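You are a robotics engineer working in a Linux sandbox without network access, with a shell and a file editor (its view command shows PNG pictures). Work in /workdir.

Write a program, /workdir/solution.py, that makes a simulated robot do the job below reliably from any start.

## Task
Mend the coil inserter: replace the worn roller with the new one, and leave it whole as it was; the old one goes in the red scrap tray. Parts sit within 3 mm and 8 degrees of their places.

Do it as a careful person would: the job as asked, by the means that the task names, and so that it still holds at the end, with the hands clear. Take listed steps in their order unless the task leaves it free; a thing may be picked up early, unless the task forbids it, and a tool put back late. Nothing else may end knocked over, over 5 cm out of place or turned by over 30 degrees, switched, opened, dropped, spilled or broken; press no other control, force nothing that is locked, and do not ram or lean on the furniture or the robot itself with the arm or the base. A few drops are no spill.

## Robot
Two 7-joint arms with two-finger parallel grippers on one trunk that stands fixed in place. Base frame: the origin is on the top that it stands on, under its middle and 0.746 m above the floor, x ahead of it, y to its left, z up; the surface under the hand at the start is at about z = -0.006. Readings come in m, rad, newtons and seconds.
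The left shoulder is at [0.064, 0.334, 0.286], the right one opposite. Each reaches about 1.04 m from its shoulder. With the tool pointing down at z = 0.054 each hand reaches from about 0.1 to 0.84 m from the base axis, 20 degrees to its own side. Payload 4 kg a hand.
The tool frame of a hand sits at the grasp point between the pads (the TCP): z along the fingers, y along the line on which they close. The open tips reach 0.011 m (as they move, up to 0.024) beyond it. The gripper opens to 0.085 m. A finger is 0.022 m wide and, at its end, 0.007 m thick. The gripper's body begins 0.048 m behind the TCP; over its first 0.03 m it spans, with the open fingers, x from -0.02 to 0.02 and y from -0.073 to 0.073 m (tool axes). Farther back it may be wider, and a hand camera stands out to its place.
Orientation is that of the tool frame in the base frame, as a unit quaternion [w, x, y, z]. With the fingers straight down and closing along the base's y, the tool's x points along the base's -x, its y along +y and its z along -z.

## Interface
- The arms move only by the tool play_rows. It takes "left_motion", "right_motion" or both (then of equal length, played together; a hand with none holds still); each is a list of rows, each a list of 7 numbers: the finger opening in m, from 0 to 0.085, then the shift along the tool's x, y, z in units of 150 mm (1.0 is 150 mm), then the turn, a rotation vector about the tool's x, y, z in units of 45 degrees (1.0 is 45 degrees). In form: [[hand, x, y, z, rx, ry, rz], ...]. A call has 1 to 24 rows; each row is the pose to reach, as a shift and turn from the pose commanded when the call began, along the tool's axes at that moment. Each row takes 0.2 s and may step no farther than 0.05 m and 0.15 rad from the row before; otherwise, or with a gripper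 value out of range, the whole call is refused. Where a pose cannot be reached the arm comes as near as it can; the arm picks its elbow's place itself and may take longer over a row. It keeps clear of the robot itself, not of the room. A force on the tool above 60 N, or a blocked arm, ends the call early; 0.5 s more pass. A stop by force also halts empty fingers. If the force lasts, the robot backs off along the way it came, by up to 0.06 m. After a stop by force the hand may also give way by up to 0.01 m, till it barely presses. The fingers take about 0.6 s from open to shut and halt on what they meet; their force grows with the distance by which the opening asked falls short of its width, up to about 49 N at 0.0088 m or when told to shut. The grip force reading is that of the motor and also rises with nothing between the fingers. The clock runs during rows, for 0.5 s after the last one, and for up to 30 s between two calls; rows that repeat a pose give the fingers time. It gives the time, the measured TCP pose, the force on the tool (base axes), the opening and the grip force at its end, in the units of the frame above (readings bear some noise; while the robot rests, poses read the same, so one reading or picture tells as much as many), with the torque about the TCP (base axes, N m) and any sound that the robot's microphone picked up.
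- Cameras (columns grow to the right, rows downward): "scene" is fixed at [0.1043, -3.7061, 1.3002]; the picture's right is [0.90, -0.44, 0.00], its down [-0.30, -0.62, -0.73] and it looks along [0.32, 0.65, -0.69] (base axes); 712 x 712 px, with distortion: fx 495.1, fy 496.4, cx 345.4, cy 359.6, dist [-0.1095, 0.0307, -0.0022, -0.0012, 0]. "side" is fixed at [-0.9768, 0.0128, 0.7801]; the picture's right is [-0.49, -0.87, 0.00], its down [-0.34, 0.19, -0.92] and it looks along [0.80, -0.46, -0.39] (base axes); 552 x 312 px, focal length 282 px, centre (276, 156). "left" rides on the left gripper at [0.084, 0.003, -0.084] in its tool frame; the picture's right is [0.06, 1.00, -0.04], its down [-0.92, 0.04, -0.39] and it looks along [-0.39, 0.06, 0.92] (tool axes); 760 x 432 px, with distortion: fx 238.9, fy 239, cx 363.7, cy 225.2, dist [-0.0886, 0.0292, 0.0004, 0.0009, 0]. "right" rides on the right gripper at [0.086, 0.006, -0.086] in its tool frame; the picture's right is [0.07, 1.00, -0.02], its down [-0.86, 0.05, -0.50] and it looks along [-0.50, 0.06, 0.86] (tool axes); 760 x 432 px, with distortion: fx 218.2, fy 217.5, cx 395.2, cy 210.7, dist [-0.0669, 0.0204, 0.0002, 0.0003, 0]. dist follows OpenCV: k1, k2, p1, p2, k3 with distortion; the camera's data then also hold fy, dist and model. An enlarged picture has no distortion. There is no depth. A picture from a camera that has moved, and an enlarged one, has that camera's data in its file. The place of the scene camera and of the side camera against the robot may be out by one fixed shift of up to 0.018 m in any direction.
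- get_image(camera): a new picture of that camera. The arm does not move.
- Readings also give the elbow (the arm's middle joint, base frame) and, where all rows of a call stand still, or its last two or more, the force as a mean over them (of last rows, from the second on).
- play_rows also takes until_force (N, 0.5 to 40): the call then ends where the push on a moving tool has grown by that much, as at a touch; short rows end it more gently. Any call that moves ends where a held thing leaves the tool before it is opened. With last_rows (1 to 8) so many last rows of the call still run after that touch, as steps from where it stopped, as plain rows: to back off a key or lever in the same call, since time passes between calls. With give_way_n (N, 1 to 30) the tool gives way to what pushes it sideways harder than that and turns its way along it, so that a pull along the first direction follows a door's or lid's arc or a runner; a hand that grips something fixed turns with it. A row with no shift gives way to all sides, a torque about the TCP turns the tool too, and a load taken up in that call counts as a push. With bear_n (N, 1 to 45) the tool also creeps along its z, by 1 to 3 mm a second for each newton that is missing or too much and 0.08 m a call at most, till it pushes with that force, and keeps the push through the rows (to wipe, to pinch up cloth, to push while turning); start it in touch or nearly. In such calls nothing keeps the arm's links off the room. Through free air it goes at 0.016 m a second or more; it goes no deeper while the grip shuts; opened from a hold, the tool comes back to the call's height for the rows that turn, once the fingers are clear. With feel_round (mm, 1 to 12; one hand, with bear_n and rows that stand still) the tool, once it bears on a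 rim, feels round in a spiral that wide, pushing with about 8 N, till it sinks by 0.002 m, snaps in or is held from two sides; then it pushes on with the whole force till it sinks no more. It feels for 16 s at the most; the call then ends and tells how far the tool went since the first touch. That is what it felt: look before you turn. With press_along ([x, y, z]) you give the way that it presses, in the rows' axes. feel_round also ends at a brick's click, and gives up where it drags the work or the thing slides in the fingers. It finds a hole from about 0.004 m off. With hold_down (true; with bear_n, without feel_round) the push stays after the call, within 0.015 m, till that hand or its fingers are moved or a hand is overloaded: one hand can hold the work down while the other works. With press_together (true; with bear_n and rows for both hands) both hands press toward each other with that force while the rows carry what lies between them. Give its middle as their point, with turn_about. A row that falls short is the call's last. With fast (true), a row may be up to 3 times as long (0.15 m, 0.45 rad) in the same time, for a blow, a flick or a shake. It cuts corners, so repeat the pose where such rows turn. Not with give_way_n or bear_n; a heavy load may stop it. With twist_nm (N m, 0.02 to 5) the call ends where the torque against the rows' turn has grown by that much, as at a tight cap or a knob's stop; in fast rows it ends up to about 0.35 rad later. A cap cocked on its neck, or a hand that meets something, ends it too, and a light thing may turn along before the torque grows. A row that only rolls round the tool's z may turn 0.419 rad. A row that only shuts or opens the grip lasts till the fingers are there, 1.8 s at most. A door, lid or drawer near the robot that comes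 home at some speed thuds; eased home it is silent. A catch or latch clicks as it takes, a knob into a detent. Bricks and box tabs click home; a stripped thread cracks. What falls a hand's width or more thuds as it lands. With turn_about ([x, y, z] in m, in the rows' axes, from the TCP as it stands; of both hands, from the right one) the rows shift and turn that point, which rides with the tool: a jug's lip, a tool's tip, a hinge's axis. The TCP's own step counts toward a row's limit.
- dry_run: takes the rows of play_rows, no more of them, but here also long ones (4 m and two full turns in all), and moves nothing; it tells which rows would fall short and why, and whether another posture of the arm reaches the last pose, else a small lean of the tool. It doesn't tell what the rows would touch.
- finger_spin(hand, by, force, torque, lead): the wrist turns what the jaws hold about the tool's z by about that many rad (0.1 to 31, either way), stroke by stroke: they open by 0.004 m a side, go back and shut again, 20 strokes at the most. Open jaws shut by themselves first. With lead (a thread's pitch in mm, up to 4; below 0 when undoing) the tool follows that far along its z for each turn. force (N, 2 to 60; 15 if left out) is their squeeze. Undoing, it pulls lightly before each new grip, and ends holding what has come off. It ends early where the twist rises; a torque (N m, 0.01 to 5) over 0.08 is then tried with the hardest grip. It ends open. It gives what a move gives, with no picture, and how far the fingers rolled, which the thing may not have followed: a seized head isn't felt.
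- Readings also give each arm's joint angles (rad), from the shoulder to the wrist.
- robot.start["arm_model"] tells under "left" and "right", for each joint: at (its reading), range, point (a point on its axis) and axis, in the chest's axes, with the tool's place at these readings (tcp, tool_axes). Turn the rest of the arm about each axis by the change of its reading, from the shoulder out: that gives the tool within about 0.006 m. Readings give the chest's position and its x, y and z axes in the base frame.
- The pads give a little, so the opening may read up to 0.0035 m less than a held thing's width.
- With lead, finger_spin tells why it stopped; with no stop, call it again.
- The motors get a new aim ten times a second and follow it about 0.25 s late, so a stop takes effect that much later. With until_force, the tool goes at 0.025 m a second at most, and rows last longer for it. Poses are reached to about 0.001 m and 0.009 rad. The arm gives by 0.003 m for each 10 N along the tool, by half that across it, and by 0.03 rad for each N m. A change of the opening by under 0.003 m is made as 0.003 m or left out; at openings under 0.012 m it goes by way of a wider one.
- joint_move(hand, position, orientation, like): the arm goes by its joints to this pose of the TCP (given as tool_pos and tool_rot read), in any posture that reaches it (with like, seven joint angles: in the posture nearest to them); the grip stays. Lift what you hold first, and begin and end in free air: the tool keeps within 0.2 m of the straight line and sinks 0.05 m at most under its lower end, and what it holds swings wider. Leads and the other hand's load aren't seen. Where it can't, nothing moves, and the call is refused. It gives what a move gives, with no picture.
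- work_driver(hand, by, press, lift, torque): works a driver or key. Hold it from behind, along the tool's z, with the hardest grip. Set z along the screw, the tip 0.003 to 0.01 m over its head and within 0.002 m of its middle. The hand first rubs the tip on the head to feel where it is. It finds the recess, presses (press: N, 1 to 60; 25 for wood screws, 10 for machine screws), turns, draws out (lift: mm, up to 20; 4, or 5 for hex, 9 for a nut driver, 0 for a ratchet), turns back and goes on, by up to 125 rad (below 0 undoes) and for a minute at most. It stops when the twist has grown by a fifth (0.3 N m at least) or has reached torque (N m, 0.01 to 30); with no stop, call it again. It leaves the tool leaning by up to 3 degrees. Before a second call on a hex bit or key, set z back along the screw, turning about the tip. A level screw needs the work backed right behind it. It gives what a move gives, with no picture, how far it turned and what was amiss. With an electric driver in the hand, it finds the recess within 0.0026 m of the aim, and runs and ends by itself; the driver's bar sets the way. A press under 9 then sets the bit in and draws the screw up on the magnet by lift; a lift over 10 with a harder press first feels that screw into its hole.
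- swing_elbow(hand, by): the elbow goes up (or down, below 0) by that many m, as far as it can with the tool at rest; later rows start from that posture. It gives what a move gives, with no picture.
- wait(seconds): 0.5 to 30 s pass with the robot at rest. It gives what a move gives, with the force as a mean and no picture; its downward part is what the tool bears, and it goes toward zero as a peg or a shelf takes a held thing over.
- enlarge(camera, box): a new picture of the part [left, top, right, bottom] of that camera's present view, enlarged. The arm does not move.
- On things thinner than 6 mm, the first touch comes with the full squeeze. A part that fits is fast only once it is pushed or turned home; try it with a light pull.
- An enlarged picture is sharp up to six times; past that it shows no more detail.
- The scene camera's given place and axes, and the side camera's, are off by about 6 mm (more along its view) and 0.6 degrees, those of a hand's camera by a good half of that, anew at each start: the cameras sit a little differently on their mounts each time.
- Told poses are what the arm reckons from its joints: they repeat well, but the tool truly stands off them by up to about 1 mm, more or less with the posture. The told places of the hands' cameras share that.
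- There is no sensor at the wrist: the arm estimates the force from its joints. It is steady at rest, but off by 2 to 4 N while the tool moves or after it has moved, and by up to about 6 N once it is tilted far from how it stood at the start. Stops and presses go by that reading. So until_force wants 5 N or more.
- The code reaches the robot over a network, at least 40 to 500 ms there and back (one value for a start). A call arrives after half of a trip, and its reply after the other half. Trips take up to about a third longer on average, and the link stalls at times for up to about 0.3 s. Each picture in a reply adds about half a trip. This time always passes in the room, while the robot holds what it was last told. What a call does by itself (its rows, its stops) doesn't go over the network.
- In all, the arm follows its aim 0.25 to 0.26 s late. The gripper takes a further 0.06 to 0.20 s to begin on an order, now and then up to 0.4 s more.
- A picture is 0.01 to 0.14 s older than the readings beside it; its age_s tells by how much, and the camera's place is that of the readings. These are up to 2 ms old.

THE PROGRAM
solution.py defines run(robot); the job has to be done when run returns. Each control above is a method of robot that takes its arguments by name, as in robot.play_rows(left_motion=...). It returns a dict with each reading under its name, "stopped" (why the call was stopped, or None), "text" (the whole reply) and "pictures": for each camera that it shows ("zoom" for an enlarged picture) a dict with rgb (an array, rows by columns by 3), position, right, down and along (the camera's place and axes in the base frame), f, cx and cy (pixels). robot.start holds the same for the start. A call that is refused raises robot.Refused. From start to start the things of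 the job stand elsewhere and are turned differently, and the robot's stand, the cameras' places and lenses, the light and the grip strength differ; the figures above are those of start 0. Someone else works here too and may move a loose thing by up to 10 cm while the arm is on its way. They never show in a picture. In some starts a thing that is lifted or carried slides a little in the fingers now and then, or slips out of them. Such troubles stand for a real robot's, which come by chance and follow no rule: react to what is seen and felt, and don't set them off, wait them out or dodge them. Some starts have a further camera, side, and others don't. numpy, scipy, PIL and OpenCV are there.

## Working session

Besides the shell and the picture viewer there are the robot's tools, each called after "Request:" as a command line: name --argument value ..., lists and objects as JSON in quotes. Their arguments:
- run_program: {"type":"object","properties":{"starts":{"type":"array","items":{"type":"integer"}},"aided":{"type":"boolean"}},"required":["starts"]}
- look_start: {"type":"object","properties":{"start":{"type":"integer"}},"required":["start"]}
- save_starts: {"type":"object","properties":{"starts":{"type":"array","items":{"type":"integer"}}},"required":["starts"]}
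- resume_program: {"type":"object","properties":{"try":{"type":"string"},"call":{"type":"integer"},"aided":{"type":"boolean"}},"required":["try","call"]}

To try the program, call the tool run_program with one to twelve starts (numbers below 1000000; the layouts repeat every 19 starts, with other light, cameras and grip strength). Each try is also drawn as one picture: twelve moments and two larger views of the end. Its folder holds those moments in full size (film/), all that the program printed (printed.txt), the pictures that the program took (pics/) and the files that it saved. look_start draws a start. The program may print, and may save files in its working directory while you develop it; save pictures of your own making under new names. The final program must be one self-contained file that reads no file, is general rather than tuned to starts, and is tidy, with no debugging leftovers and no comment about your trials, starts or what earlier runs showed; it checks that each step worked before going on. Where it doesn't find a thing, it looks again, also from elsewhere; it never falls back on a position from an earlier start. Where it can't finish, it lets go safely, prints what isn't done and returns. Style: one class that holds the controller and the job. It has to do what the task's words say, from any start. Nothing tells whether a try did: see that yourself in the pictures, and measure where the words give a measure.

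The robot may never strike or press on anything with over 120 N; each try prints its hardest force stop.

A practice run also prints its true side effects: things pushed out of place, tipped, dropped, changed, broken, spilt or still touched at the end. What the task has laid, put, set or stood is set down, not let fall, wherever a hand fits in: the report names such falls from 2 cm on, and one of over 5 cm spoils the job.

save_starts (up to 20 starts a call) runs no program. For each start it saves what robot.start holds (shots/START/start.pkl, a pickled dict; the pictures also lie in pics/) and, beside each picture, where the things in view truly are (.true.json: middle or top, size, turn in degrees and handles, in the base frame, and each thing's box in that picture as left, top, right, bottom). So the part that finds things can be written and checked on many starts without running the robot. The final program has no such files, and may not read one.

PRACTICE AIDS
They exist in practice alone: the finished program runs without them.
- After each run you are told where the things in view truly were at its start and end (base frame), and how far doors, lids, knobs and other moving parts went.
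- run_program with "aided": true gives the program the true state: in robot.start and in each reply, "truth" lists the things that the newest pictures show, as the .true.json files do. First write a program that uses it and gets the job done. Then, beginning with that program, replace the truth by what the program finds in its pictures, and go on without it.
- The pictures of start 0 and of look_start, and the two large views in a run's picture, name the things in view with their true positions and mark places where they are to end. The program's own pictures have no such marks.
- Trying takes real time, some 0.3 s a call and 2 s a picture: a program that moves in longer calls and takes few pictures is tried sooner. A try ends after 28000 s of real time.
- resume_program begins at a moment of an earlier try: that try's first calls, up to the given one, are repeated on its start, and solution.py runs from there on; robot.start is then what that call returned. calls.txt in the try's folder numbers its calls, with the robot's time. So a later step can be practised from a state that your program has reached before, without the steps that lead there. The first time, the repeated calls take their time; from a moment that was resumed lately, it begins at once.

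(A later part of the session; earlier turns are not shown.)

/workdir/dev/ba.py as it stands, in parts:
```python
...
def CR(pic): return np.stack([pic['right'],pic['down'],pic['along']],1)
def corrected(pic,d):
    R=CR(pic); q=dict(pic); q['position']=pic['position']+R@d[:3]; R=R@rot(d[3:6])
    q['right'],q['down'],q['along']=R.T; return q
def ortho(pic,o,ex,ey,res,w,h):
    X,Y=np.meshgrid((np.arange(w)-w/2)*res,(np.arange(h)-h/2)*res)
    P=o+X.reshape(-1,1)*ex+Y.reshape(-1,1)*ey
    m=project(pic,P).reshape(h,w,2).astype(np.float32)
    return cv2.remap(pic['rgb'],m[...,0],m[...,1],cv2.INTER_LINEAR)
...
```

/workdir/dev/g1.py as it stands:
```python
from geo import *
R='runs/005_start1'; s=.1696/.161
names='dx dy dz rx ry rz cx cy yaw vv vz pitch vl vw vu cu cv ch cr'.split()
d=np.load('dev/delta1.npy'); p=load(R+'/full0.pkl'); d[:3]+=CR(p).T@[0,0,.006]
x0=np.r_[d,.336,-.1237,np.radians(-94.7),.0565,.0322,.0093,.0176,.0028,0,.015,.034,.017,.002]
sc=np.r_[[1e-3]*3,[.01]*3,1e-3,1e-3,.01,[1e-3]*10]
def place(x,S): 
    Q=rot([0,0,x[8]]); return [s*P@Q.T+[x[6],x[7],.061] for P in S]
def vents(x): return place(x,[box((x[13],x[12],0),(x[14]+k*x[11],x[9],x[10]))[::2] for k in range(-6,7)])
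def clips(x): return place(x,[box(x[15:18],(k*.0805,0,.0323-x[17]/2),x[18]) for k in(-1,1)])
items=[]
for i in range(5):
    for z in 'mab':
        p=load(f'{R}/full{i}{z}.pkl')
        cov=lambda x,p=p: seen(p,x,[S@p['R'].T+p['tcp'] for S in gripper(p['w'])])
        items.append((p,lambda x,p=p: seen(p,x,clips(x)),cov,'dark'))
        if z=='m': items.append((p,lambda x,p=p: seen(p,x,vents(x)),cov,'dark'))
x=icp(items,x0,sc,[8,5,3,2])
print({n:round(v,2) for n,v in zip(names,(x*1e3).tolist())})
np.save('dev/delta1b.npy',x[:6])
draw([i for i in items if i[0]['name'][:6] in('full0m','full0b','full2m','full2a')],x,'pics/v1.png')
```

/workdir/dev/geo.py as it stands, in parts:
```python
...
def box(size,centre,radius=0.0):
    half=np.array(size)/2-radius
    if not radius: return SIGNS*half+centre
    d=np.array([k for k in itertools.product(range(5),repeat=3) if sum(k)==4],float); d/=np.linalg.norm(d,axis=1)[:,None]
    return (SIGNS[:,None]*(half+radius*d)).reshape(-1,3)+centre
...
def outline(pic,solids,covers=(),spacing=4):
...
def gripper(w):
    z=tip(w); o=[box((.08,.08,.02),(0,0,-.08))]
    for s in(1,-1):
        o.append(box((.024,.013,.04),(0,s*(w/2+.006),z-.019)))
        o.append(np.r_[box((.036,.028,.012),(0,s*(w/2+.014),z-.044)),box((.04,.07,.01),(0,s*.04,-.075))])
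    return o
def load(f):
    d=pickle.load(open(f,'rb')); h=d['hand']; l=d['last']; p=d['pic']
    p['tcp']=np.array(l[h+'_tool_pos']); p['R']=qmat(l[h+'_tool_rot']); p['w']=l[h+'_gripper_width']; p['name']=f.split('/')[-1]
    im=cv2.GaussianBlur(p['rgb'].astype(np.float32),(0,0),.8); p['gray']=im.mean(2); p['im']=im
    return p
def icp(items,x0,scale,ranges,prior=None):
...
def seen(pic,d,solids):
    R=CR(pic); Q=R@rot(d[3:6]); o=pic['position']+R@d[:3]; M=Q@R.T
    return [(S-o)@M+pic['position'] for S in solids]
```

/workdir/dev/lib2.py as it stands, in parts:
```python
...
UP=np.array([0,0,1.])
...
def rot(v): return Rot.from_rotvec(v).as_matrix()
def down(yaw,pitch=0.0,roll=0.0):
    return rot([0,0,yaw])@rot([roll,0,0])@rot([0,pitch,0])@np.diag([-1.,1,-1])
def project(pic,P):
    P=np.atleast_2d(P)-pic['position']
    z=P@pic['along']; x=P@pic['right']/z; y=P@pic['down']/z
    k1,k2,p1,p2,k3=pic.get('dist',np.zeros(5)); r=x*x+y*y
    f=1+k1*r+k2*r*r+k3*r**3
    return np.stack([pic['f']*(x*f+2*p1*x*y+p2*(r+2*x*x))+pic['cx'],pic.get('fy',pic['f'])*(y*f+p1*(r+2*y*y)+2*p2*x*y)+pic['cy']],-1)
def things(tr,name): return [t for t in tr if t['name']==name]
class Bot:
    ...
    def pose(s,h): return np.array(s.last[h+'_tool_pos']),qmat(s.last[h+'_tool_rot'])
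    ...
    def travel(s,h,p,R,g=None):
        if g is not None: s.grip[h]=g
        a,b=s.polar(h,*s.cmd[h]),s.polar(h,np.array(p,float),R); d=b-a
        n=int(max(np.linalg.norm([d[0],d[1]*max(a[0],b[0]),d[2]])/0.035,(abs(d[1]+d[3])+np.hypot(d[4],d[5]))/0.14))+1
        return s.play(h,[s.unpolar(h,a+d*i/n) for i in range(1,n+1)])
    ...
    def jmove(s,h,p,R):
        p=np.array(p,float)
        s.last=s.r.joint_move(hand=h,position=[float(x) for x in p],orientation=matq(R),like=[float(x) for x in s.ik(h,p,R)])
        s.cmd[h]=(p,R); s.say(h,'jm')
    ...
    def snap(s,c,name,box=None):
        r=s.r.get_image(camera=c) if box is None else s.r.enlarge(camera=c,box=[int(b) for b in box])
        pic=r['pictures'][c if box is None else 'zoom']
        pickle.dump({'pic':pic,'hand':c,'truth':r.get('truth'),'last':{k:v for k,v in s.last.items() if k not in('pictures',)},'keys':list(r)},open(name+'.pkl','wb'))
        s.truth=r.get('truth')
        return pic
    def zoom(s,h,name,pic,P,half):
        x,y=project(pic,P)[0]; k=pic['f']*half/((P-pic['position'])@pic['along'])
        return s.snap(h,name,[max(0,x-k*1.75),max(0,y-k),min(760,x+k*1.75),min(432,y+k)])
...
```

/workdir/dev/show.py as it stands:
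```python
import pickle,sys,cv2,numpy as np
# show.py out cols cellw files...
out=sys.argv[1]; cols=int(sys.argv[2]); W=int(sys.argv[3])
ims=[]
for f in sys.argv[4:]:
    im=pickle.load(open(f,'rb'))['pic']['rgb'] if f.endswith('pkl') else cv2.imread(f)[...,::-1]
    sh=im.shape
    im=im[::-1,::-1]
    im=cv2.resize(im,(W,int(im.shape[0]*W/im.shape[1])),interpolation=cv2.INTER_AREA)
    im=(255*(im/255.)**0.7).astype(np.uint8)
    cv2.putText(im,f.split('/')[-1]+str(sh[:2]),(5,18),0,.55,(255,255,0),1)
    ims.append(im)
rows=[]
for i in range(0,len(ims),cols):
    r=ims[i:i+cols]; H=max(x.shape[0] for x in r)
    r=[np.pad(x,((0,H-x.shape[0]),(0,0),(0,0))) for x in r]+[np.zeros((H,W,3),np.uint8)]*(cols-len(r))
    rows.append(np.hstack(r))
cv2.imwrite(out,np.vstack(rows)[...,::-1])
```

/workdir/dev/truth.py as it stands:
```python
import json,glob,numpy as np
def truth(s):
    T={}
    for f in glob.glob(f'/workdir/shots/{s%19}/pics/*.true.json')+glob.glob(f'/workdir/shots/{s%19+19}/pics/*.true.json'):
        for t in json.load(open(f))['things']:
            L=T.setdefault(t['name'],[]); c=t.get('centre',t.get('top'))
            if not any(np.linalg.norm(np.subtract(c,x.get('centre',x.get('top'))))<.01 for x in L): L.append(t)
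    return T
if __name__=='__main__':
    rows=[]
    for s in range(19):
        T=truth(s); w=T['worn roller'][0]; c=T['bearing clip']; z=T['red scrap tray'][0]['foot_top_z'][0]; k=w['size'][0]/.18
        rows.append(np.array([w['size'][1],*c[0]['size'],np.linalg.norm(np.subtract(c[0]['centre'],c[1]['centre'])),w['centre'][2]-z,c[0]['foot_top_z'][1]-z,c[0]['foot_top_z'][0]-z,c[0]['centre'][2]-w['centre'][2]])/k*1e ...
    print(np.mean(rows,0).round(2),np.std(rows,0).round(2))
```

View /workdir/pics/v1.png

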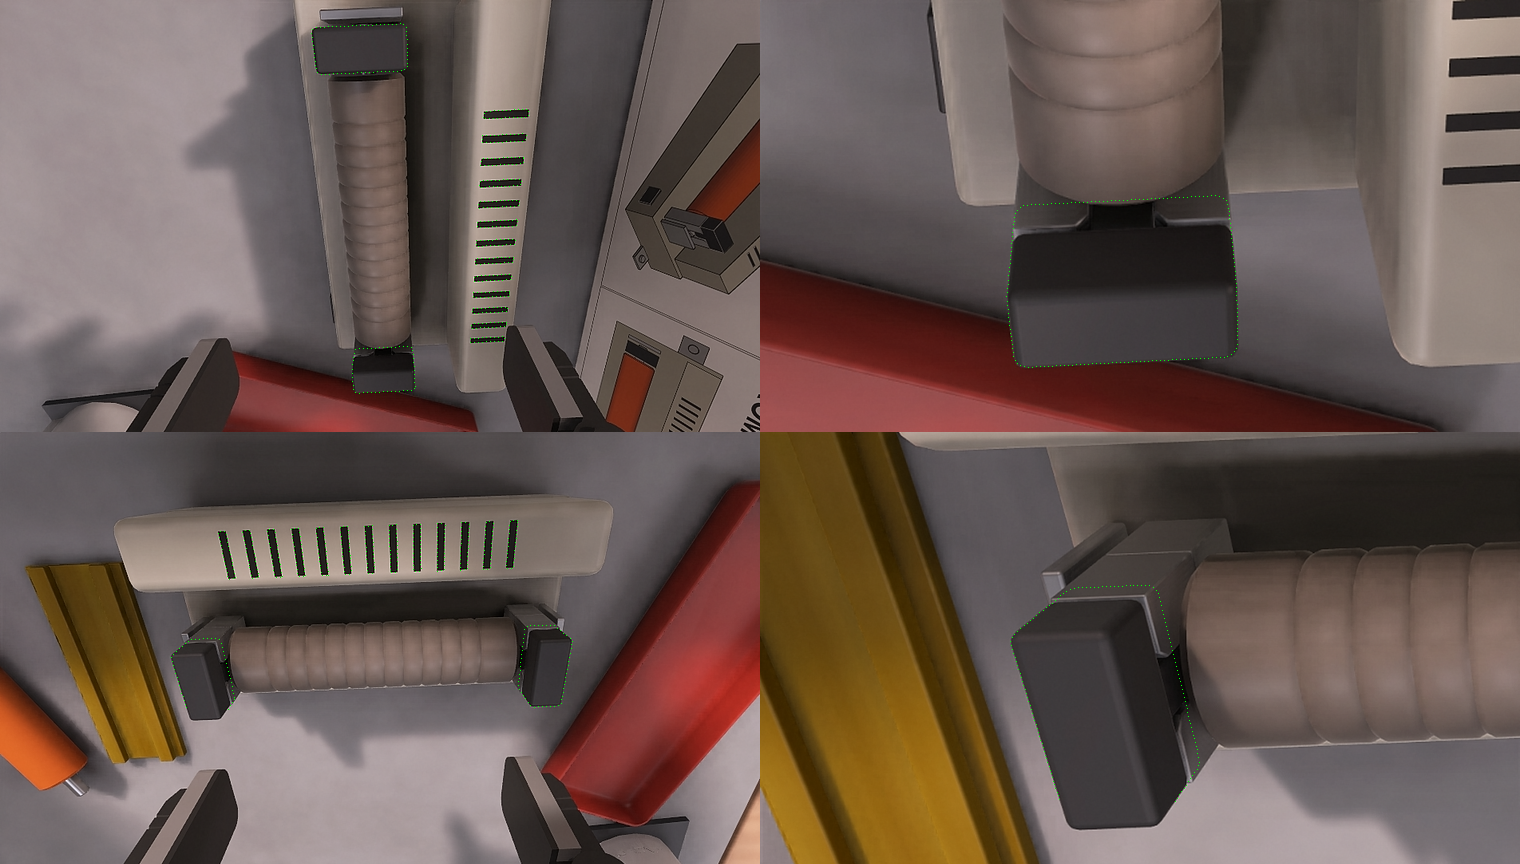

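```bash
cd /workdir; sed -i 's/\.0565,\.0322,\.0093,\.0176,\.0028,0,\.015,\.034,\.017,\.002/.0564,.0276,.00947,.018,.0029,.0013,.015,.034,.015,.002/; s/x=icp(items,x0,sc,\[8,5,3,2\])/pr=np.full(len(x0),.05); pr[8]=100; x=icp(items,x0,sc,[8,5,3,2],pr)/' dev/g1.py; python3 dev/g1.py | tail -2
cat > dev/e4.py <<'E'
def run(robot):
    b=Bot(robot); T0=b.truth
    w=things(T0,'worn roller')[0]; sc=w['size'][0]/0.19
    c=np.array(w['centre']); a=np.radians(w['yaw']); u=np.array([np.cos(a),np.sin(a),0])
    cl=[c+k*u*.0848*sc+.02*sc*UP for k in(-1,1)]
    b.jmove('left',[0.36,0.42,0.40],down(np.pi/2))
    h='right'
    for i,(p,yaw) in enumerate([((.30,-.13,.36),-np.pi/2),((.30,-.05,.36),np.pi/2),((.30,.10,.36),np.pi/2)]):
        b.jmove(h,p,down(yaw)); pic=b.snap(h,f'survey{i}')
    p,R=b.pose(h)
    b.zoom(h,'fingers',pic,p-R[:,2]*.002+R[:,0]*.005,.036)
    for i,(off,yaw,pitch) in enumerate([((0,0,.12),a+np.pi,0),((0,0,.12),a-np.pi/2,0),((0,0,.12),a,0)]):
        b.travel(h,c+off,down(yaw,pitch)); p=b.snap(h,f'full{i}')
        b.zoom(h,f'full{i}m',p,c+.02*UP,0.1)
        b.zoom(h,f'full{i}a',p,cl[0]-[0,0,.012],0.036); b.zoom(h,f'full{i}b',p,cl[1]-[0,0,.012],0.036)
import builtins
_log=open('log.txt','w')
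def print(*a): builtins.print(*a,file=_log,flush=True)
E
cat dev/lib2.py dev/e4.py > solution.py
```

```text
2 2962 0.261
{'dx': 2.31, 'dy': -1.94, 'dz': -3.9, 'rx': -2.51, 'ry': 7.75, 'rz': 10.06, 'cx': 335.88, 'cy': -123.72, 'yaw': -1652.83, 'vv': 56.47, 'vz': 27.34, 'pitch': 9.48, 'vl': 18.02, 'vw': 2.9, 'vu': 1.36, 'cu': 15.05, 'cv': 34.02, 'ch': 15.55, 'cr': 1.9}
```

Request:
run_program --starts '[2,5,8,15,38]' --aided true

```text
start 2: the program ran to its end; ended at 40 s after 23 calls; force stops 0; side effects: window handle2 is still touched; picture: runs/006_start2/film.png
truly, at the start (base frame, m): new roller middle [0.105, -0.115, 0.009], turned 73.0 degrees; bearing clip middle [0.327, -0.08, 0.073], turned -45.0 degrees; bearing clip middle [0.439, -0.193, 0.073], turned -45.0 degrees; worn roller middle [0.383, -0.136, 0.054], turned -45.0 degrees; scrap tray top [0.46, -0.345, -0.004], turned -64.0 degrees; roller leaflet middle [0.538, 0.048, 0.123], turned -47.0 degrees; red scrap tray middle [0.46, -0.345, 0.007], turned -64.0 degrees
truly, at the end (base frame, m): new roller middle [0.105, -0.115, 0.009], turned 73.0 degrees; bearing clip middle [0.327, -0.08, 0.073], turned -45.0 degrees; bearing clip middle [0.439, -0.193, 0.073], turned -45.0 degrees; worn roller middle [0.383, -0.136, 0.054], turned -45.0 degrees; scrap tray top [0.46, -0.345, -0.004], turned -64.0 degrees; roller leaflet middle [0.538, 0.048, 0.123], turned -47.0 degrees; red scrap tray middle [0.46, -0.345, 0.007], turned -64.0 degrees; window handle middle [0.587, 0.241, 0.729], turned to 0.1 degrees (shut 0.0, open 90.0); red binding disc middle [0.11, 0.122, 0.011], turned 45.0 degrees; green binding disc middle [0.137, 0.148, 0.011], turned 45.0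 degrees; blue binding disc middle [0.083, 0.095, 0.011], turned 45.0 degrees
truly, parts that move: window handle turns from 0 (shut) to 90 (open) degrees: 0 at the start, 0 to 0.1 on the way, 0.1 at the end

start 5: the program ran to its end; ended at 30 s after 23 calls; force stops 0; side effects: none; picture: runs/006_start5/film.png
truly, at the start (base frame, m): new roller middle [0.427, 0.1, 0.016], turned 128.0 degrees; bearing clip middle [0.353, -0.042, 0.08], turned -97.0 degrees; bearing clip middle [0.334, -0.198, 0.08], turned -97.0 degrees; worn roller middle [0.343, -0.12, 0.061], turned -97.0 degrees; scrap tray top [0.274, -0.301, 0.003], turned -91.0 degrees; red scrap tray middle [0.274, -0.301, 0.013], turned -91.0 degrees; roller leaflet middle [0.588, -0.179, 0.129], turned -98.0 degrees; green binding disc middle [0.421, 0.249, 0.021], turned -7.0 degrees; red binding disc middle [0.378, 0.254, 0.021], turned -7.0 degrees; blue binding disc middle [0.336, 0.259, 0.021], turned -7.0 degrees; yellow binding disc middle [0.293, 0.264, 0.021], turned -7.0 degrees
truly, at the end (base frame, m): new roller middle [0.427, 0.1, 0.016], turned 128.0 degrees; bearing clip middle [0.353, -0.042, 0.08], turned -97.0 degrees; bearing clip middle [0.334, -0.198, 0.08], turned -97.0 degrees; worn roller middle [0.343, -0.12, 0.061], turned -97.0 degrees; scrap tray top [0.274, -0.301, 0.003], turned -91.0 degrees; red scrap tray middle [0.274, -0.301, 0.013], turned -91.0 degrees; roller leaflet middle [0.588, -0.179, 0.129], turned -98.0 degrees; punched pocket notebook middle [0.397, 0.583, 0.056], turned -7.0 degrees; red binding disc middle [0.378, 0.254, 0.021], turned -7.0 degrees; green binding disc middle [0.421, 0.249, 0.021], turned -7.0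 degrees; blue binding disc middle [0.336, 0.259, 0.021], turned -7.0 degrees; yellow binding disc middle [0.293, 0.264, 0.021], turned -7.0 degrees; disc binding leaflet middle [0.668, 0.384, 0.129], turned -97.0 degrees

start 8: the program ran to its end; ended at 33 s after 23 calls; force stops 0; side effects: none; picture: runs/006_start8/film.png
truly, at the start (base frame, m): new roller middle [0.166, 0.07, 0.017], turned -34.0 degrees; bearing clip middle [0.363, 0.023, 0.088], turned -88.0 degrees; bearing clip middle [0.37, -0.154, 0.088], turned -88.0 degrees; worn roller middle [0.366, -0.065, 0.067], turned -88.0 degrees; scrap tray top [0.378, -0.306, 0.002], turned -116.0 degrees; red scrap tray middle [0.378, -0.306, 0.011], turned -116.0 degrees; roller leaflet middle [0.579, 0.044, 0.129], turned -85.0 degrees
truly, at the end (base frame, m): new roller middle [0.166, 0.07, 0.017], turned -34.0 degrees; bearing clip middle [0.363, 0.023, 0.088], turned -88.0 degrees; bearing clip middle [0.37, -0.154, 0.088], turned -88.0 degrees; worn roller middle [0.366, -0.065, 0.067], turned -88.0 degrees; scrap tray top [0.378, -0.306, 0.002], turned -116.0 degrees; roller leaflet middle [0.579, 0.044, 0.129], turned -85.0 degrees; red scrap tray middle [0.378, -0.306, 0.011], turned -116.0 degrees; green binding disc middle [0.382, 0.311, 0.018], turned 2.0 degrees; red binding disc middle [0.342, 0.31, 0.018], turned 2.0 degrees; blue binding disc middle [0.301, 0.308, 0.018], turned 2.0 degrees; disc binding leaflet middle [0.608, 0.485, 0.129], turned -88.0 degrees; yellow binding disc middle [0.261, 0.306, 0.018], turned 2.0 degrees; punched pocket notebook middle [0.308, 0.638, 0.051], turned 2.0 degrees

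start 15: the program ran to its end; ended at 37 s after 23 calls; force stops 0; side effects: none; picture: runs/006_start15/film.png
truly, at the start (base frame, m): new roller middle [0.231, -0.288, 0.014], turned -71.0 degrees; bearing clip middle [0.315, -0.164, 0.083], turned -87.0 degrees; bearing clip middle [0.325, -0.336, 0.083], turned -87.0 degrees; worn roller middle [0.32, -0.25, 0.063], turned -87.0 degrees; scrap tray top [0.268, -0.452, 0.0], turned -88.0 degrees; red scrap tray middle [0.268, -0.452, 0.01], turned -88.0 degrees; roller leaflet middle [0.546, -0.291, 0.121], turned -85.0 degrees; banded greyboard pack middle [0.571, -0.725, 0.021], turned -99.0 degrees; green binding disc middle [0.333, 0.126, 0.017], turned 3.0 degrees; banded greyboard pack middle [0.572, -0.721, 0.004], turned -95.0 degrees; window handle middle [0.724, -0.102, 0.732], turned to 0.0 degrees (shut 0.0, open 90.0); red binding disc middle [0.29, 0.124, 0.017], turned 3.0 degrees
truly, at the end (base frame, m): new roller middle [0.231, -0.288, 0.014], turned -71.0 degrees; bearing clip middle [0.315, -0.164, 0.083], turned -87.0 degrees; bearing clip middle [0.325, -0.336, 0.083], turned -87.0 degrees; worn roller middle [0.32, -0.25, 0.063], turned -87.0 degrees; scrap tray top [0.268, -0.452, 0.0], turned -88.0 degrees; roller leaflet middle [0.546, -0.291, 0.121], turned -85.0 degrees; red scrap tray middle [0.268, -0.452, 0.01], turned -88.0 degrees; punched pocket notebook middle [0.25, 0.452, 0.052], turned 3.0 degrees; disc binding leaflet middle [0.552, 0.305, 0.121], turned -87.0 degrees; red binding disc middle [0.29, 0.124, 0.017], turned 3.0 degrees; green binding disc middle [0.333, 0.126, 0.017], turned 3.0 degrees; blue binding disc middle [0.247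, 0.122, 0.017], turned 3.0 degrees; yellow binding disc middle [0.205, 0.12, 0.017], turned 3.0 degrees
truly, parts that move: window handle turns from 0 (shut) to 90 (open) degrees: 0 at the start, 0 to 0 on the way, 0 at the end

start 38: the program ran to its end; ended at 35 s after 23 calls; force stops 0; side effects: none; picture: runs/006_start38/film.png
truly, at the start (base frame, m): new roller middle [0.176, -0.231, 0.011], turned 147.0 degrees; bearing clip middle [0.248, -0.077, 0.074], turned -57.0 degrees; bearing clip middle [0.335, -0.21, 0.074], turned -57.0 degrees; worn roller middle [0.291, -0.143, 0.055], turned -57.0 degrees; scrap tray top [0.365, -0.34, -0.002], turned -49.0 degrees; roller leaflet middle [0.437, 0.075, 0.119], turned -61.0 degrees; red scrap tray middle [0.365, -0.34, 0.007], turned -49.0 degrees
truly, at the end (base frame, m): new roller middle [0.176, -0.231, 0.011], turned 147.0 degrees; bearing clip middle [0.248, -0.077, 0.074], turned -57.0 degrees; bearing clip middle [0.335, -0.21, 0.074], turned -57.0 degrees; worn roller middle [0.291, -0.143, 0.055], turned -57.0 degrees; scrap tray top [0.365, -0.34, -0.002], turned -49.0 degrees; red scrap tray middle [0.365, -0.34, 0.007], turned -49.0 degrees; roller leaflet middle [0.437, 0.075, 0.119], turned -61.0 degrees; window handle middle [0.566, 0.186, 0.73], turned to -0.0 degrees (shut 0.0, open 90.0)
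truly, parts that move: window handle turns from 0 (shut) to 90 (open) degrees: -0 at the start, -0 to -0 on the way, -0 at the end
```

```bash
cd /workdir; cut -c1-200 runs/006_start2/log.txt; python3 dev/show.py pics/v1.png 3 520 runs/006_start{2,5,8,15,38}/{survey0,full1m,fingers}.pkl
```

```text
jm l 2.1 [0.5434 0.1876 0.3657] err [ 183.4 -232.4  -34.3] [ -0.3  -0.1 -54.4] F [0.3, -2.4, 0.0] w 0.0851 j3 0.005 {'stopped': 'stopped (left hand): the arm was blocked (forearm on something outside)
jm r 12.8 [ 0.2993 -0.1301  0.3596] err [-0.7 -0.1 -0.4] [-0.1 -0.1  0.1] F [-1.6, -0.1, 0.5] w 0.0851 j3 0.014 {'stops so far': 1}
jm r 23.5 [ 0.3002 -0.0495  0.3601] err [0.2 0.5 0.1] [-0.1  0.1  0. ] F [-0.3, -0.2, -0.5] w 0.0851 j3 0.033 {'stops so far': 1}
jm r 25.8 [0.2997 0.1008 0.3595] err [-0.3  0.8 -0.5] [-0.3  0.   0.2] F [-0.6, -0.9, 0.5] w 0.0851 j3 -0.01 {'stops so far': 1}
 r 29.2 [ 0.383  -0.1365  0.1735] err [ 0.  -0.5 -0.5] [ 0.2 -0.1 -0. ] F [-0.2, 0.2, 1.2] w 0.0851 j3 -0.068 {'stops so far': 1}
 r 33.9 [ 0.3835 -0.1364  0.1742] err [ 0.5 -0.4  0.2] [ 0.  -0.1  0.2] F [-1.5, 0.1, 0.7] w 0.0851 j3 -0.417 {'stops so far': 1}
 r 38.2 [ 0.3829 -0.136   0.1742] err [-0.1  0.   0.2] [ 0.1 -0.   0.1] F [0.3, -0.3, 1.2] w 0.0851 j3 -0.81 {'stops so far': 1}
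```

View /workdir/pics/v1.png

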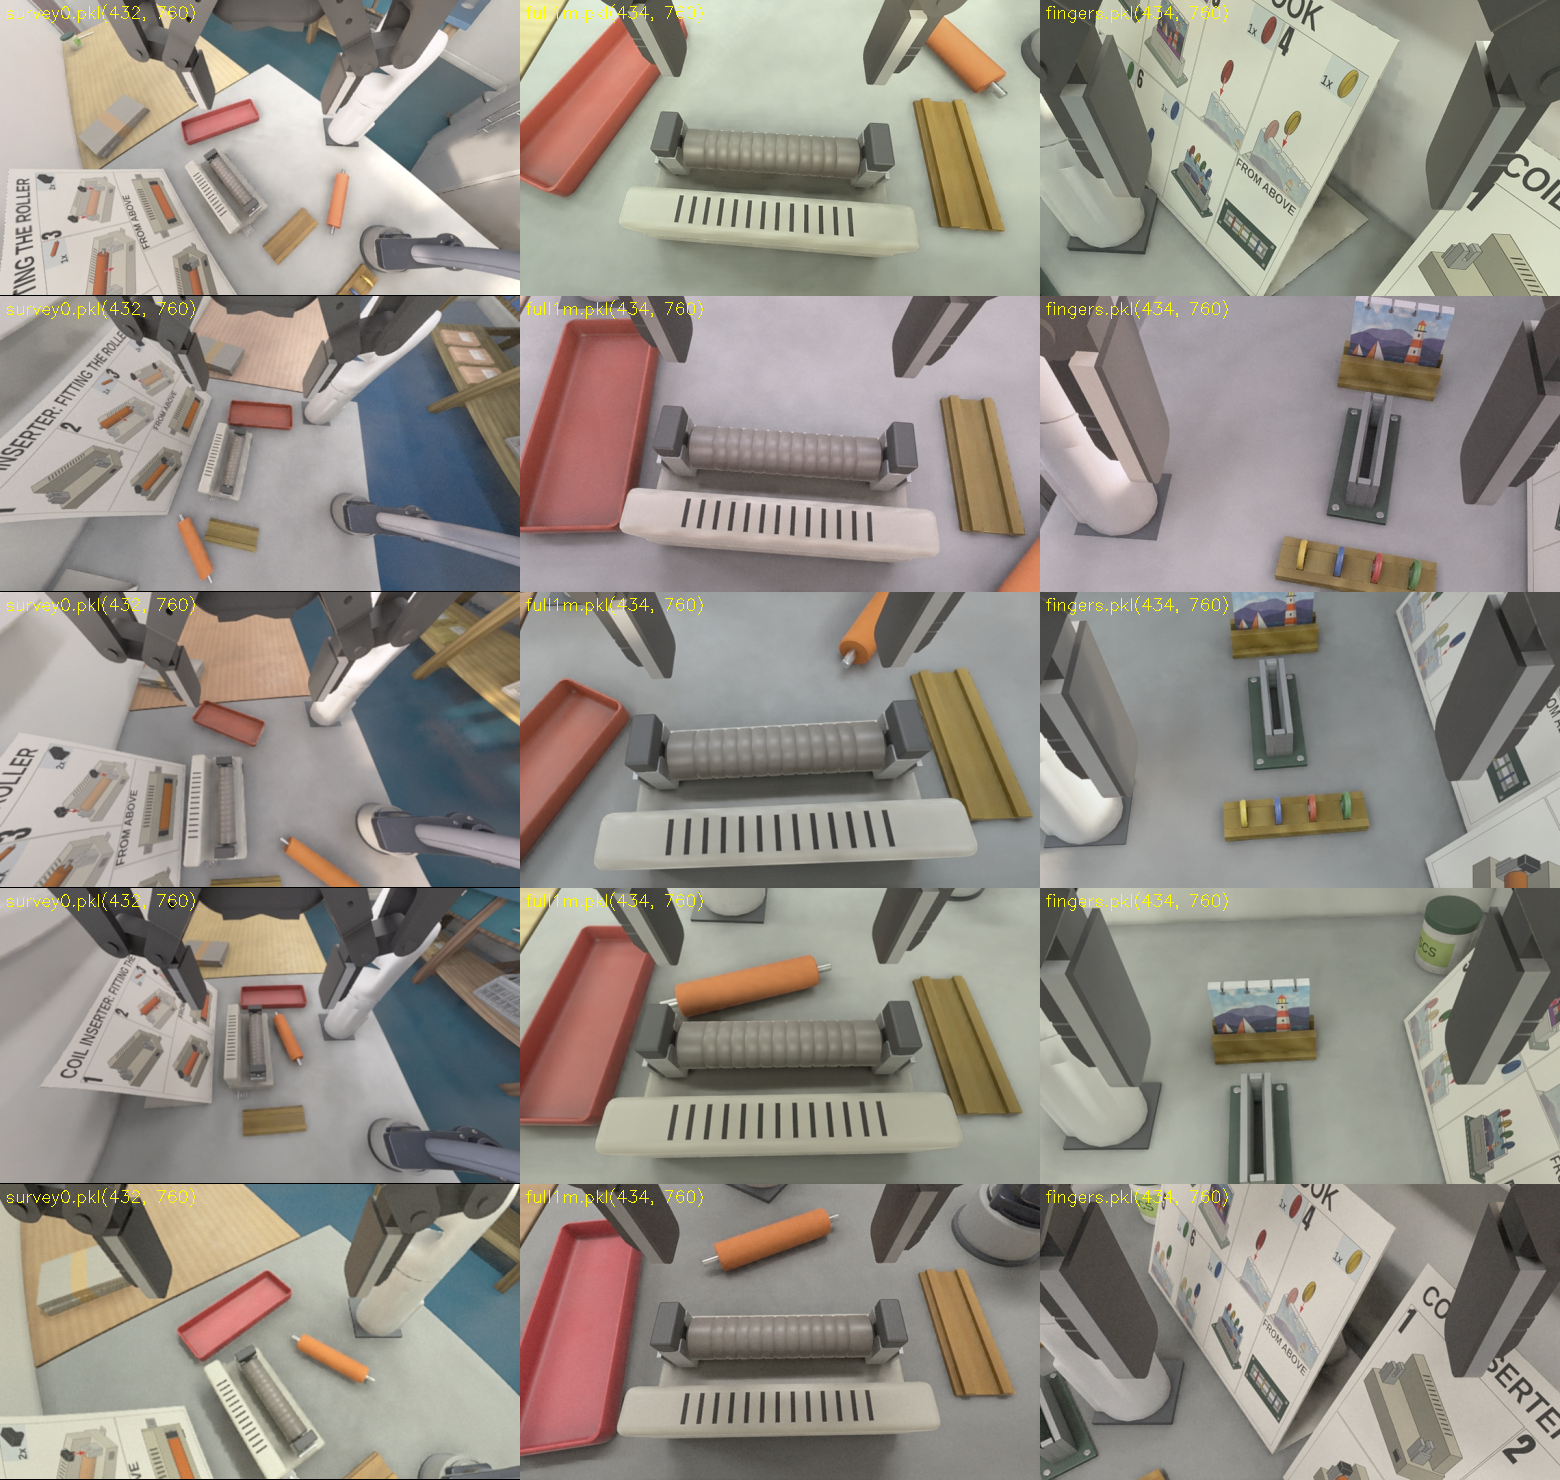

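```bash
cd /workdir; cat > dev/g2.py <<'E'
from geo import *
from truth import truth
import io,contextlib
names='dx dy dz rx ry rz cx cy yaw vv vz pitch vl vw vu cu cv ch cr s'.split()
from scipy.optimize import minimize
out={}
for st in(2,5,8,15,38):
    R=f'runs/006_start{st}'; T=truth(st); cl=np.array([t['centre'] for t in T['bearing clip']]); w=T['worn roller'][0]
    cl=cl[np.argsort(-cl[:,1])]; u=cl[1]-cl[0]; s0=(w['size'][0]/.18+np.linalg.norm(u)/.161)/2
    cz=(w['centre'][2]+cl[0,2]-.01905*s0+T['red scrap tray'][0]['foot_top_z'][0]+.0624*s0)/3
    x0=np.r_[np.zeros(6),(cl.sum(0)+w['centre'])[:2]/3,np.arctan2(u[1],u[0]),.05647,.02734,.00948,.018,.0029,.00136,.015,.034,.0155,.002,s0]
    sc=np.r_[[1e-3]*3,[.01]*3,1e-3,1e-3,.01,[1e-3]*10,.01]
    def place(x,S):
        Q=rot([0,0,x[8]]); return [x[19]*P@Q.T+[x[6],x[7],cz] for P in S]
    def vents(x): return place(x,[box((x[13],x[12],0),(x[14]+k*x[11],x[9],x[10]))[::2] for k in range(-6,7)])
    def clips(x): return place(x,[box(x[15:18],(k*.0805,0,.0323-x[17]/2),x[18]) for k in(-1,1)])
    items=[]
    for i in range(3):
        for z in 'mab':
            p=load(f'{R}/full{i}{z}.pkl')
            cov=lambda x,p=p: seen(p,x,[S@p['R'].T+p['tcp'] for S in gripper(p['w'])])
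            items.append((p,lambda x,p=p: seen(p,x,clips(x)),cov,'dark'))
            if z=='m': items.append((p,lambda x,p=p: seen(p,x,vents(x)),cov,'dark'))
    g=np.array(list(itertools.product(np.arange(-10,10.1,.7),repeat=3)))*1e-3; score=0
    for pic,model,cov,mode in items:
        if pic['name'][5]!='m': continue
        S=model(x0); i,j,t=outline(pic,S,cov(x0),12); V=np.concatenate(S); P=V[i]+t*(V[j]-V[i]); p=project(pic,P); e=project(pic,P+.01*(V[j]-V[i]))-p; n=np.c_[e[:,1],-e[:,0]]; n/=np.linalg.norm(n,axis=1)[:,None]
        G=cv2.GaussianBlur(pic['gray'],(0,0),1.5); gx=cv2.Sobel(G,-1,1,0)/8; gy=cv2.Sobel(G,-1,0,1)/8
        for Pk,nk in zip(P,n):
            q=np.clip(project(pic,Pk-g@CR(pic).T).round().astype(int),0,[759,431]); score=score+np.tanh((gx[q[:,1],q[:,0]]*nk[0]+gy[q[:,1],q[:,0]]*nk[1])/8)
    x0[:3]=g[score.argmax()]
    pr=np.full(len(x0),.05); pr[8]=100; pr[19]=30
    with contextlib.redirect_stdout(io.StringIO()) as f: x=icp(items,x0,sc,[8,5,3,2],pr)
    print(st,f.getvalue().split()[-1],' '.join(f'{n} {v:.2f}' for n,v in zip(names,x*1e3)),((x-x0)[[6,7,19]]*1e3).round(1))
    out[st]=x[:6]
pickle.dump(out,open('dev/deltas.pkl','wb'))
ims=[]
for st,d in out.items():
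    p=load(f'runs/006_start{st}/fingers.pkl'); q=corrected(p,d); row=[]
    for s in(1,-1):
        for o,ex in(((0,s*.0425,0),p['R'][:,0]),((.011,s*.0425,0),p['R'][:,1]*s)):
            im=ortho(q,p['tcp']+p['R']@o,ex,p['R'][:,2],.0001,300,300)
            im=(255*(im/255.)**0.7).astype(np.uint8)
            for k in range(0,300,50): im[k,::4]=(0,255,0); im[::4,k]=(0,255,0)
            row.append(im)
    ims.append(np.vstack(row))
cv2.imwrite('pics/v1.png',np.hstack(ims)[...,::-1])
E
time python3 dev/g2.py
```

```text
2 0.179 dx -2.13 dy -0.89 dz -3.61 rx -7.55 ry -0.93 rz -1.78 cx 382.69 cy -137.77 yaw -789.84 vv 56.48 vz 27.23 pitch 9.47 vl 17.98 vw 2.83 vu 1.36 cu 14.94 cv 33.92 ch 15.26 cr 1.66 s 988.54 [-0.3 -1.4 -0. ]
5 0.17 dx 4.38 dy -0.91 dz -1.71 rx -1.06 ry -2.52 rz 4.40 cx 343.35 cy -119.59 yaw -1691.99 vv 56.28 vz 27.21 pitch 9.47 vl 17.87 vw 2.76 vu 1.39 cu 14.90 cv 33.80 ch 15.34 cr 1.78 s 976.95 [0.  0.4 0. ]
8 0.25 dx -1.50 dy 1.17 dz 2.33 rx -0.40 ry -1.29 rz 6.17 cx 365.42 cy -65.40 yaw -1531.27 vv 56.40 vz 27.20 pitch 9.48 vl 17.93 vw 2.76 vu 1.28 cu 14.92 cv 34.03 ch 15.20 cr 1.76 s 1100.13 [-0.9 -0.1  0. ]
15 0.136 dx -1.45 dy -0.41 dz 4.48 rx -7.53 ry 6.20 rz -6.48 cx 319.18 cy -250.11 yaw -1512.72 vv 56.30 vz 27.19 pitch 9.47 vl 17.89 vw 2.75 vu 1.27 cu 14.91 cv 33.85 ch 15.37 cr 1.74 s 1068.40 [-0.8 -0.1  0. ]
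38 0.151 dx 0.37 dy -1.77 dz 1.52 rx -7.24 ry -6.20 rz -1.80 cx 291.18 cy -143.36 yaw -991.52 vv 56.39 vz 26.82 pitch 9.49 vl 17.92 vw 2.76 vu 1.47 cu 14.96 cv 33.82 ch 15.27 cr 1.78 s 988.03 [-0.1 -0.   0. ]
real	0m14.176s
user	0m23.075s
sys	0m0.186s
```

View /workdir/pics/v1.png

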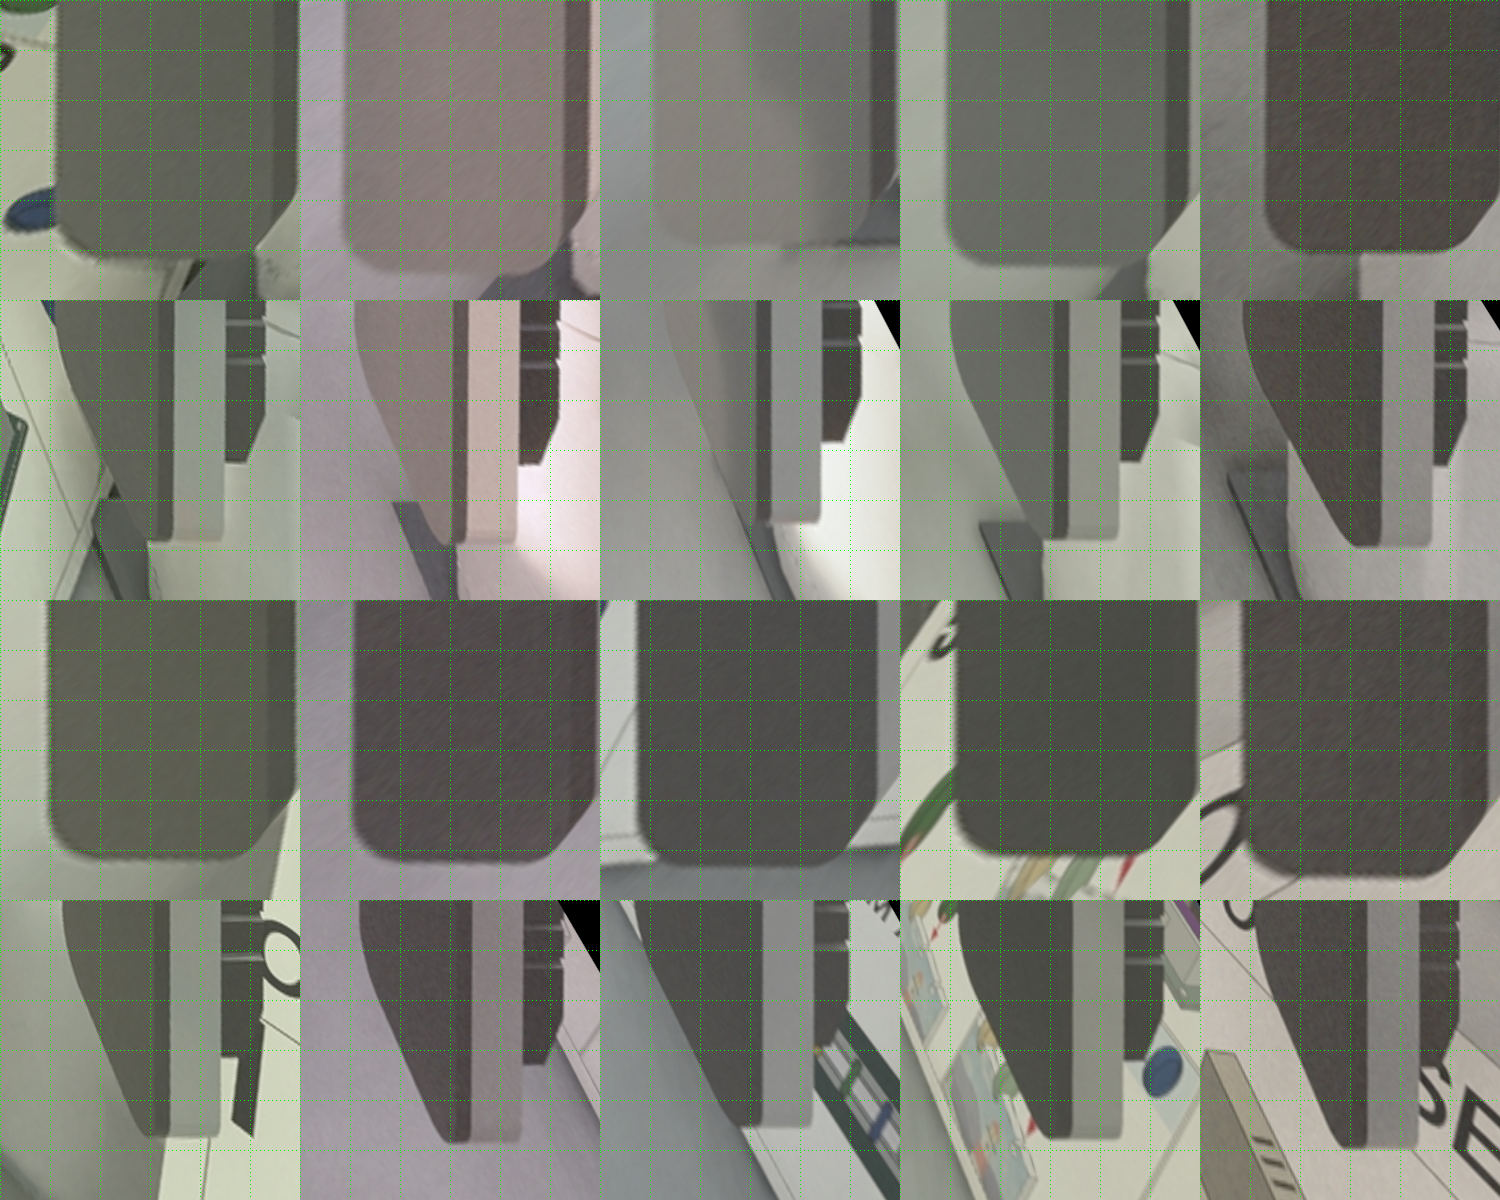

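```bash
cd /workdir; cat > dev/g3.py <<'E'
from geo import *
from truth import truth
R='runs/005_start1'; s=.1696/.161; d=np.load('dev/delta1b.npy')
a=np.radians(-94.7); u=np.array([np.cos(a),np.sin(a),0]); v=np.cross(UP,u); c=np.array([.33588,-.12372,.061])
def grid(im):
    im=(255*(im/255.)**0.6).astype(np.uint8)
    for k in range(0,500,50): im[k,::(2 if k==250 else 5)]=(0,255,0); im[::(2 if k==250 else 5),k]=(0,255,0)
    return im
L=lambda n: corrected(load(f'{R}/{n}.pkl'),d)
ims=[]
p=L('newoverz'); ax=c+(p['tcp'][2]-.075)*UP
ims.append(ortho(p,ax-.0805*s*u,v,-u,.0001*s,500,500))
ims.append(ortho(L('empty0a'),c-.0805*s*u+.017*s*UP,v,-u,.0001*s,500,500))
ims.append(ortho(L('empty0b'),c+.073*s*u,v,-UP,.0001*s,500,500))
ims.append(ortho(L('empty2a'),c-.0805*s*u+.017*s*v,-u,-UP,.0001*s,500,500))
ims.append(ortho(L('newz'),np.array([.319,.153,.013]),np.array([np.cos(.279),np.sin(.279),0]),np.array([-np.sin(.279),np.cos(.279),0]),.0004*s,500,500))
p=pickle.load(open('runs/003_start1/fz.pkl','rb'))['pic']
ims.append(ortho(p,np.array([.234,-.03,.0147])-.0075*s*u,v,-UP,.0001*s,500,500))
ims=[grid(i) for i in ims]
cv2.imwrite('pics/v1.png',np.vstack([np.hstack(ims[:3]),np.hstack(ims[3:])])[...,::-1])
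for name,dz in(('new roller',.012),('red scrap tray',-.008),('worn roller',.014),('bearing clip',.012),('rest',0),('bench',0)):
    C=[]
    for st in range(39):
        S=pickle.load(open(f'shots/{st}/start.pkl','rb')); T=truth(st)
        w=T['worn roller'][0]; a=np.radians(w['yaw']); u=np.array([np.cos(a),np.sin(a),0]); v=np.cross(UP,u); z=T['red scrap tray'][0]['foot_top_z'][0]
        if name=='rest':
            if st%19 in(9,10,18): continue
            P=np.array(w['centre'])-u*.19-v*.03; P[2]=z+.006
        elif name=='bench': P=np.array(w['centre'])-v*.14+u*.06; P[2]=z
        else: P=np.array(T[name][0]['centre'])+dz*UP
        for h in('left','right'):
            pic=S['pictures'][h]; x,y=project(pic,P)[0].round().astype(int)
            if 3<x<756 and 3<y<220 and (P-pic['position'])@pic['along']>.2: C.append(pic['rgb'][y-2:y+3,x-2:x+3].reshape(-1,3).mean(0)+4)
    C=np.array(C); q=[0,5,25,50,75,95,100]
    print(name,len(C),'\n  sat',np.percentile((C[:,0]-C[:,2])/C[:,0],q).round(2),'\n  hue',np.percentile((C[:,1]-C[:,2])/C[:,0],q).round(2),'\n  r-g',np.percentile((C[:,0]-C[:,1])/C[:,0],q).round(2),'\n  R',np.percentile(C[:,0],q).round())
E
python3 dev/g3.py
```

```text
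new roller 38 
  sat [0.23 0.45 0.65 0.7  0.73 0.8  0.81] 
  hue [0.1  0.16 0.21 0.25 0.3  0.36 0.39] 
  r-g [0.13 0.29 0.4  0.43 0.45 0.51 0.53] 
  R [134. 140. 185. 196. 208. 235. 240.]
red scrap tray 68 
  sat [0.38 0.43 0.51 0.54 0.58 0.64 0.68] 
  hue [-0.08 -0.05 -0.01  0.03  0.06  0.1   0.12] 
  r-g [0.34 0.43 0.48 0.51 0.55 0.6  0.61] 
  R [124. 136. 148. 168. 185. 208. 259.]
worn roller 62 
  sat [-0.06  0.01  0.05  0.11  0.14  0.22  0.25] 
  hue [-0.05 -0.03  0.02  0.05  0.08  0.11  0.14] 
  r-g [-0.05 -0.02  0.02  0.06  0.09  0.12  0.18] 
  R [ 83.  97. 112. 124. 136. 165. 177.]
bearing clip 52 
  sat [-0.18 -0.1  -0.03  0.02  0.05  0.32  0.68] 
  hue [-0.12 -0.08 -0.04  0.01  0.04  0.13  0.45] 
  r-g [-0.1  -0.08 -0.01  0.02  0.05  0.17  0.26] 
  R [29. 52. 60. 69. 78. 90. 92.]
rest 45 
  sat [0.25 0.28 0.39 0.48 0.55 0.69 0.79] 
  hue [0.05 0.07 0.11 0.2  0.3  0.41 0.54] 
  r-g [0.13 0.14 0.2  0.24 0.3  0.36 0.4 ] 
  R [ 87.  92.  99. 129. 138. 173. 211.]
bench 37 
  sat [-0.17 -0.12 -0.02  0.03  0.06  0.24  0.76] 
  hue [-0.1  -0.06 -0.02  0.01  0.04  0.11  0.3 ] 
  r-g [-0.11 -0.07 -0.03  0.02  0.04  0.18  0.46] 
  R [ 95. 116. 128. 151. 175. 198. 204.]
```

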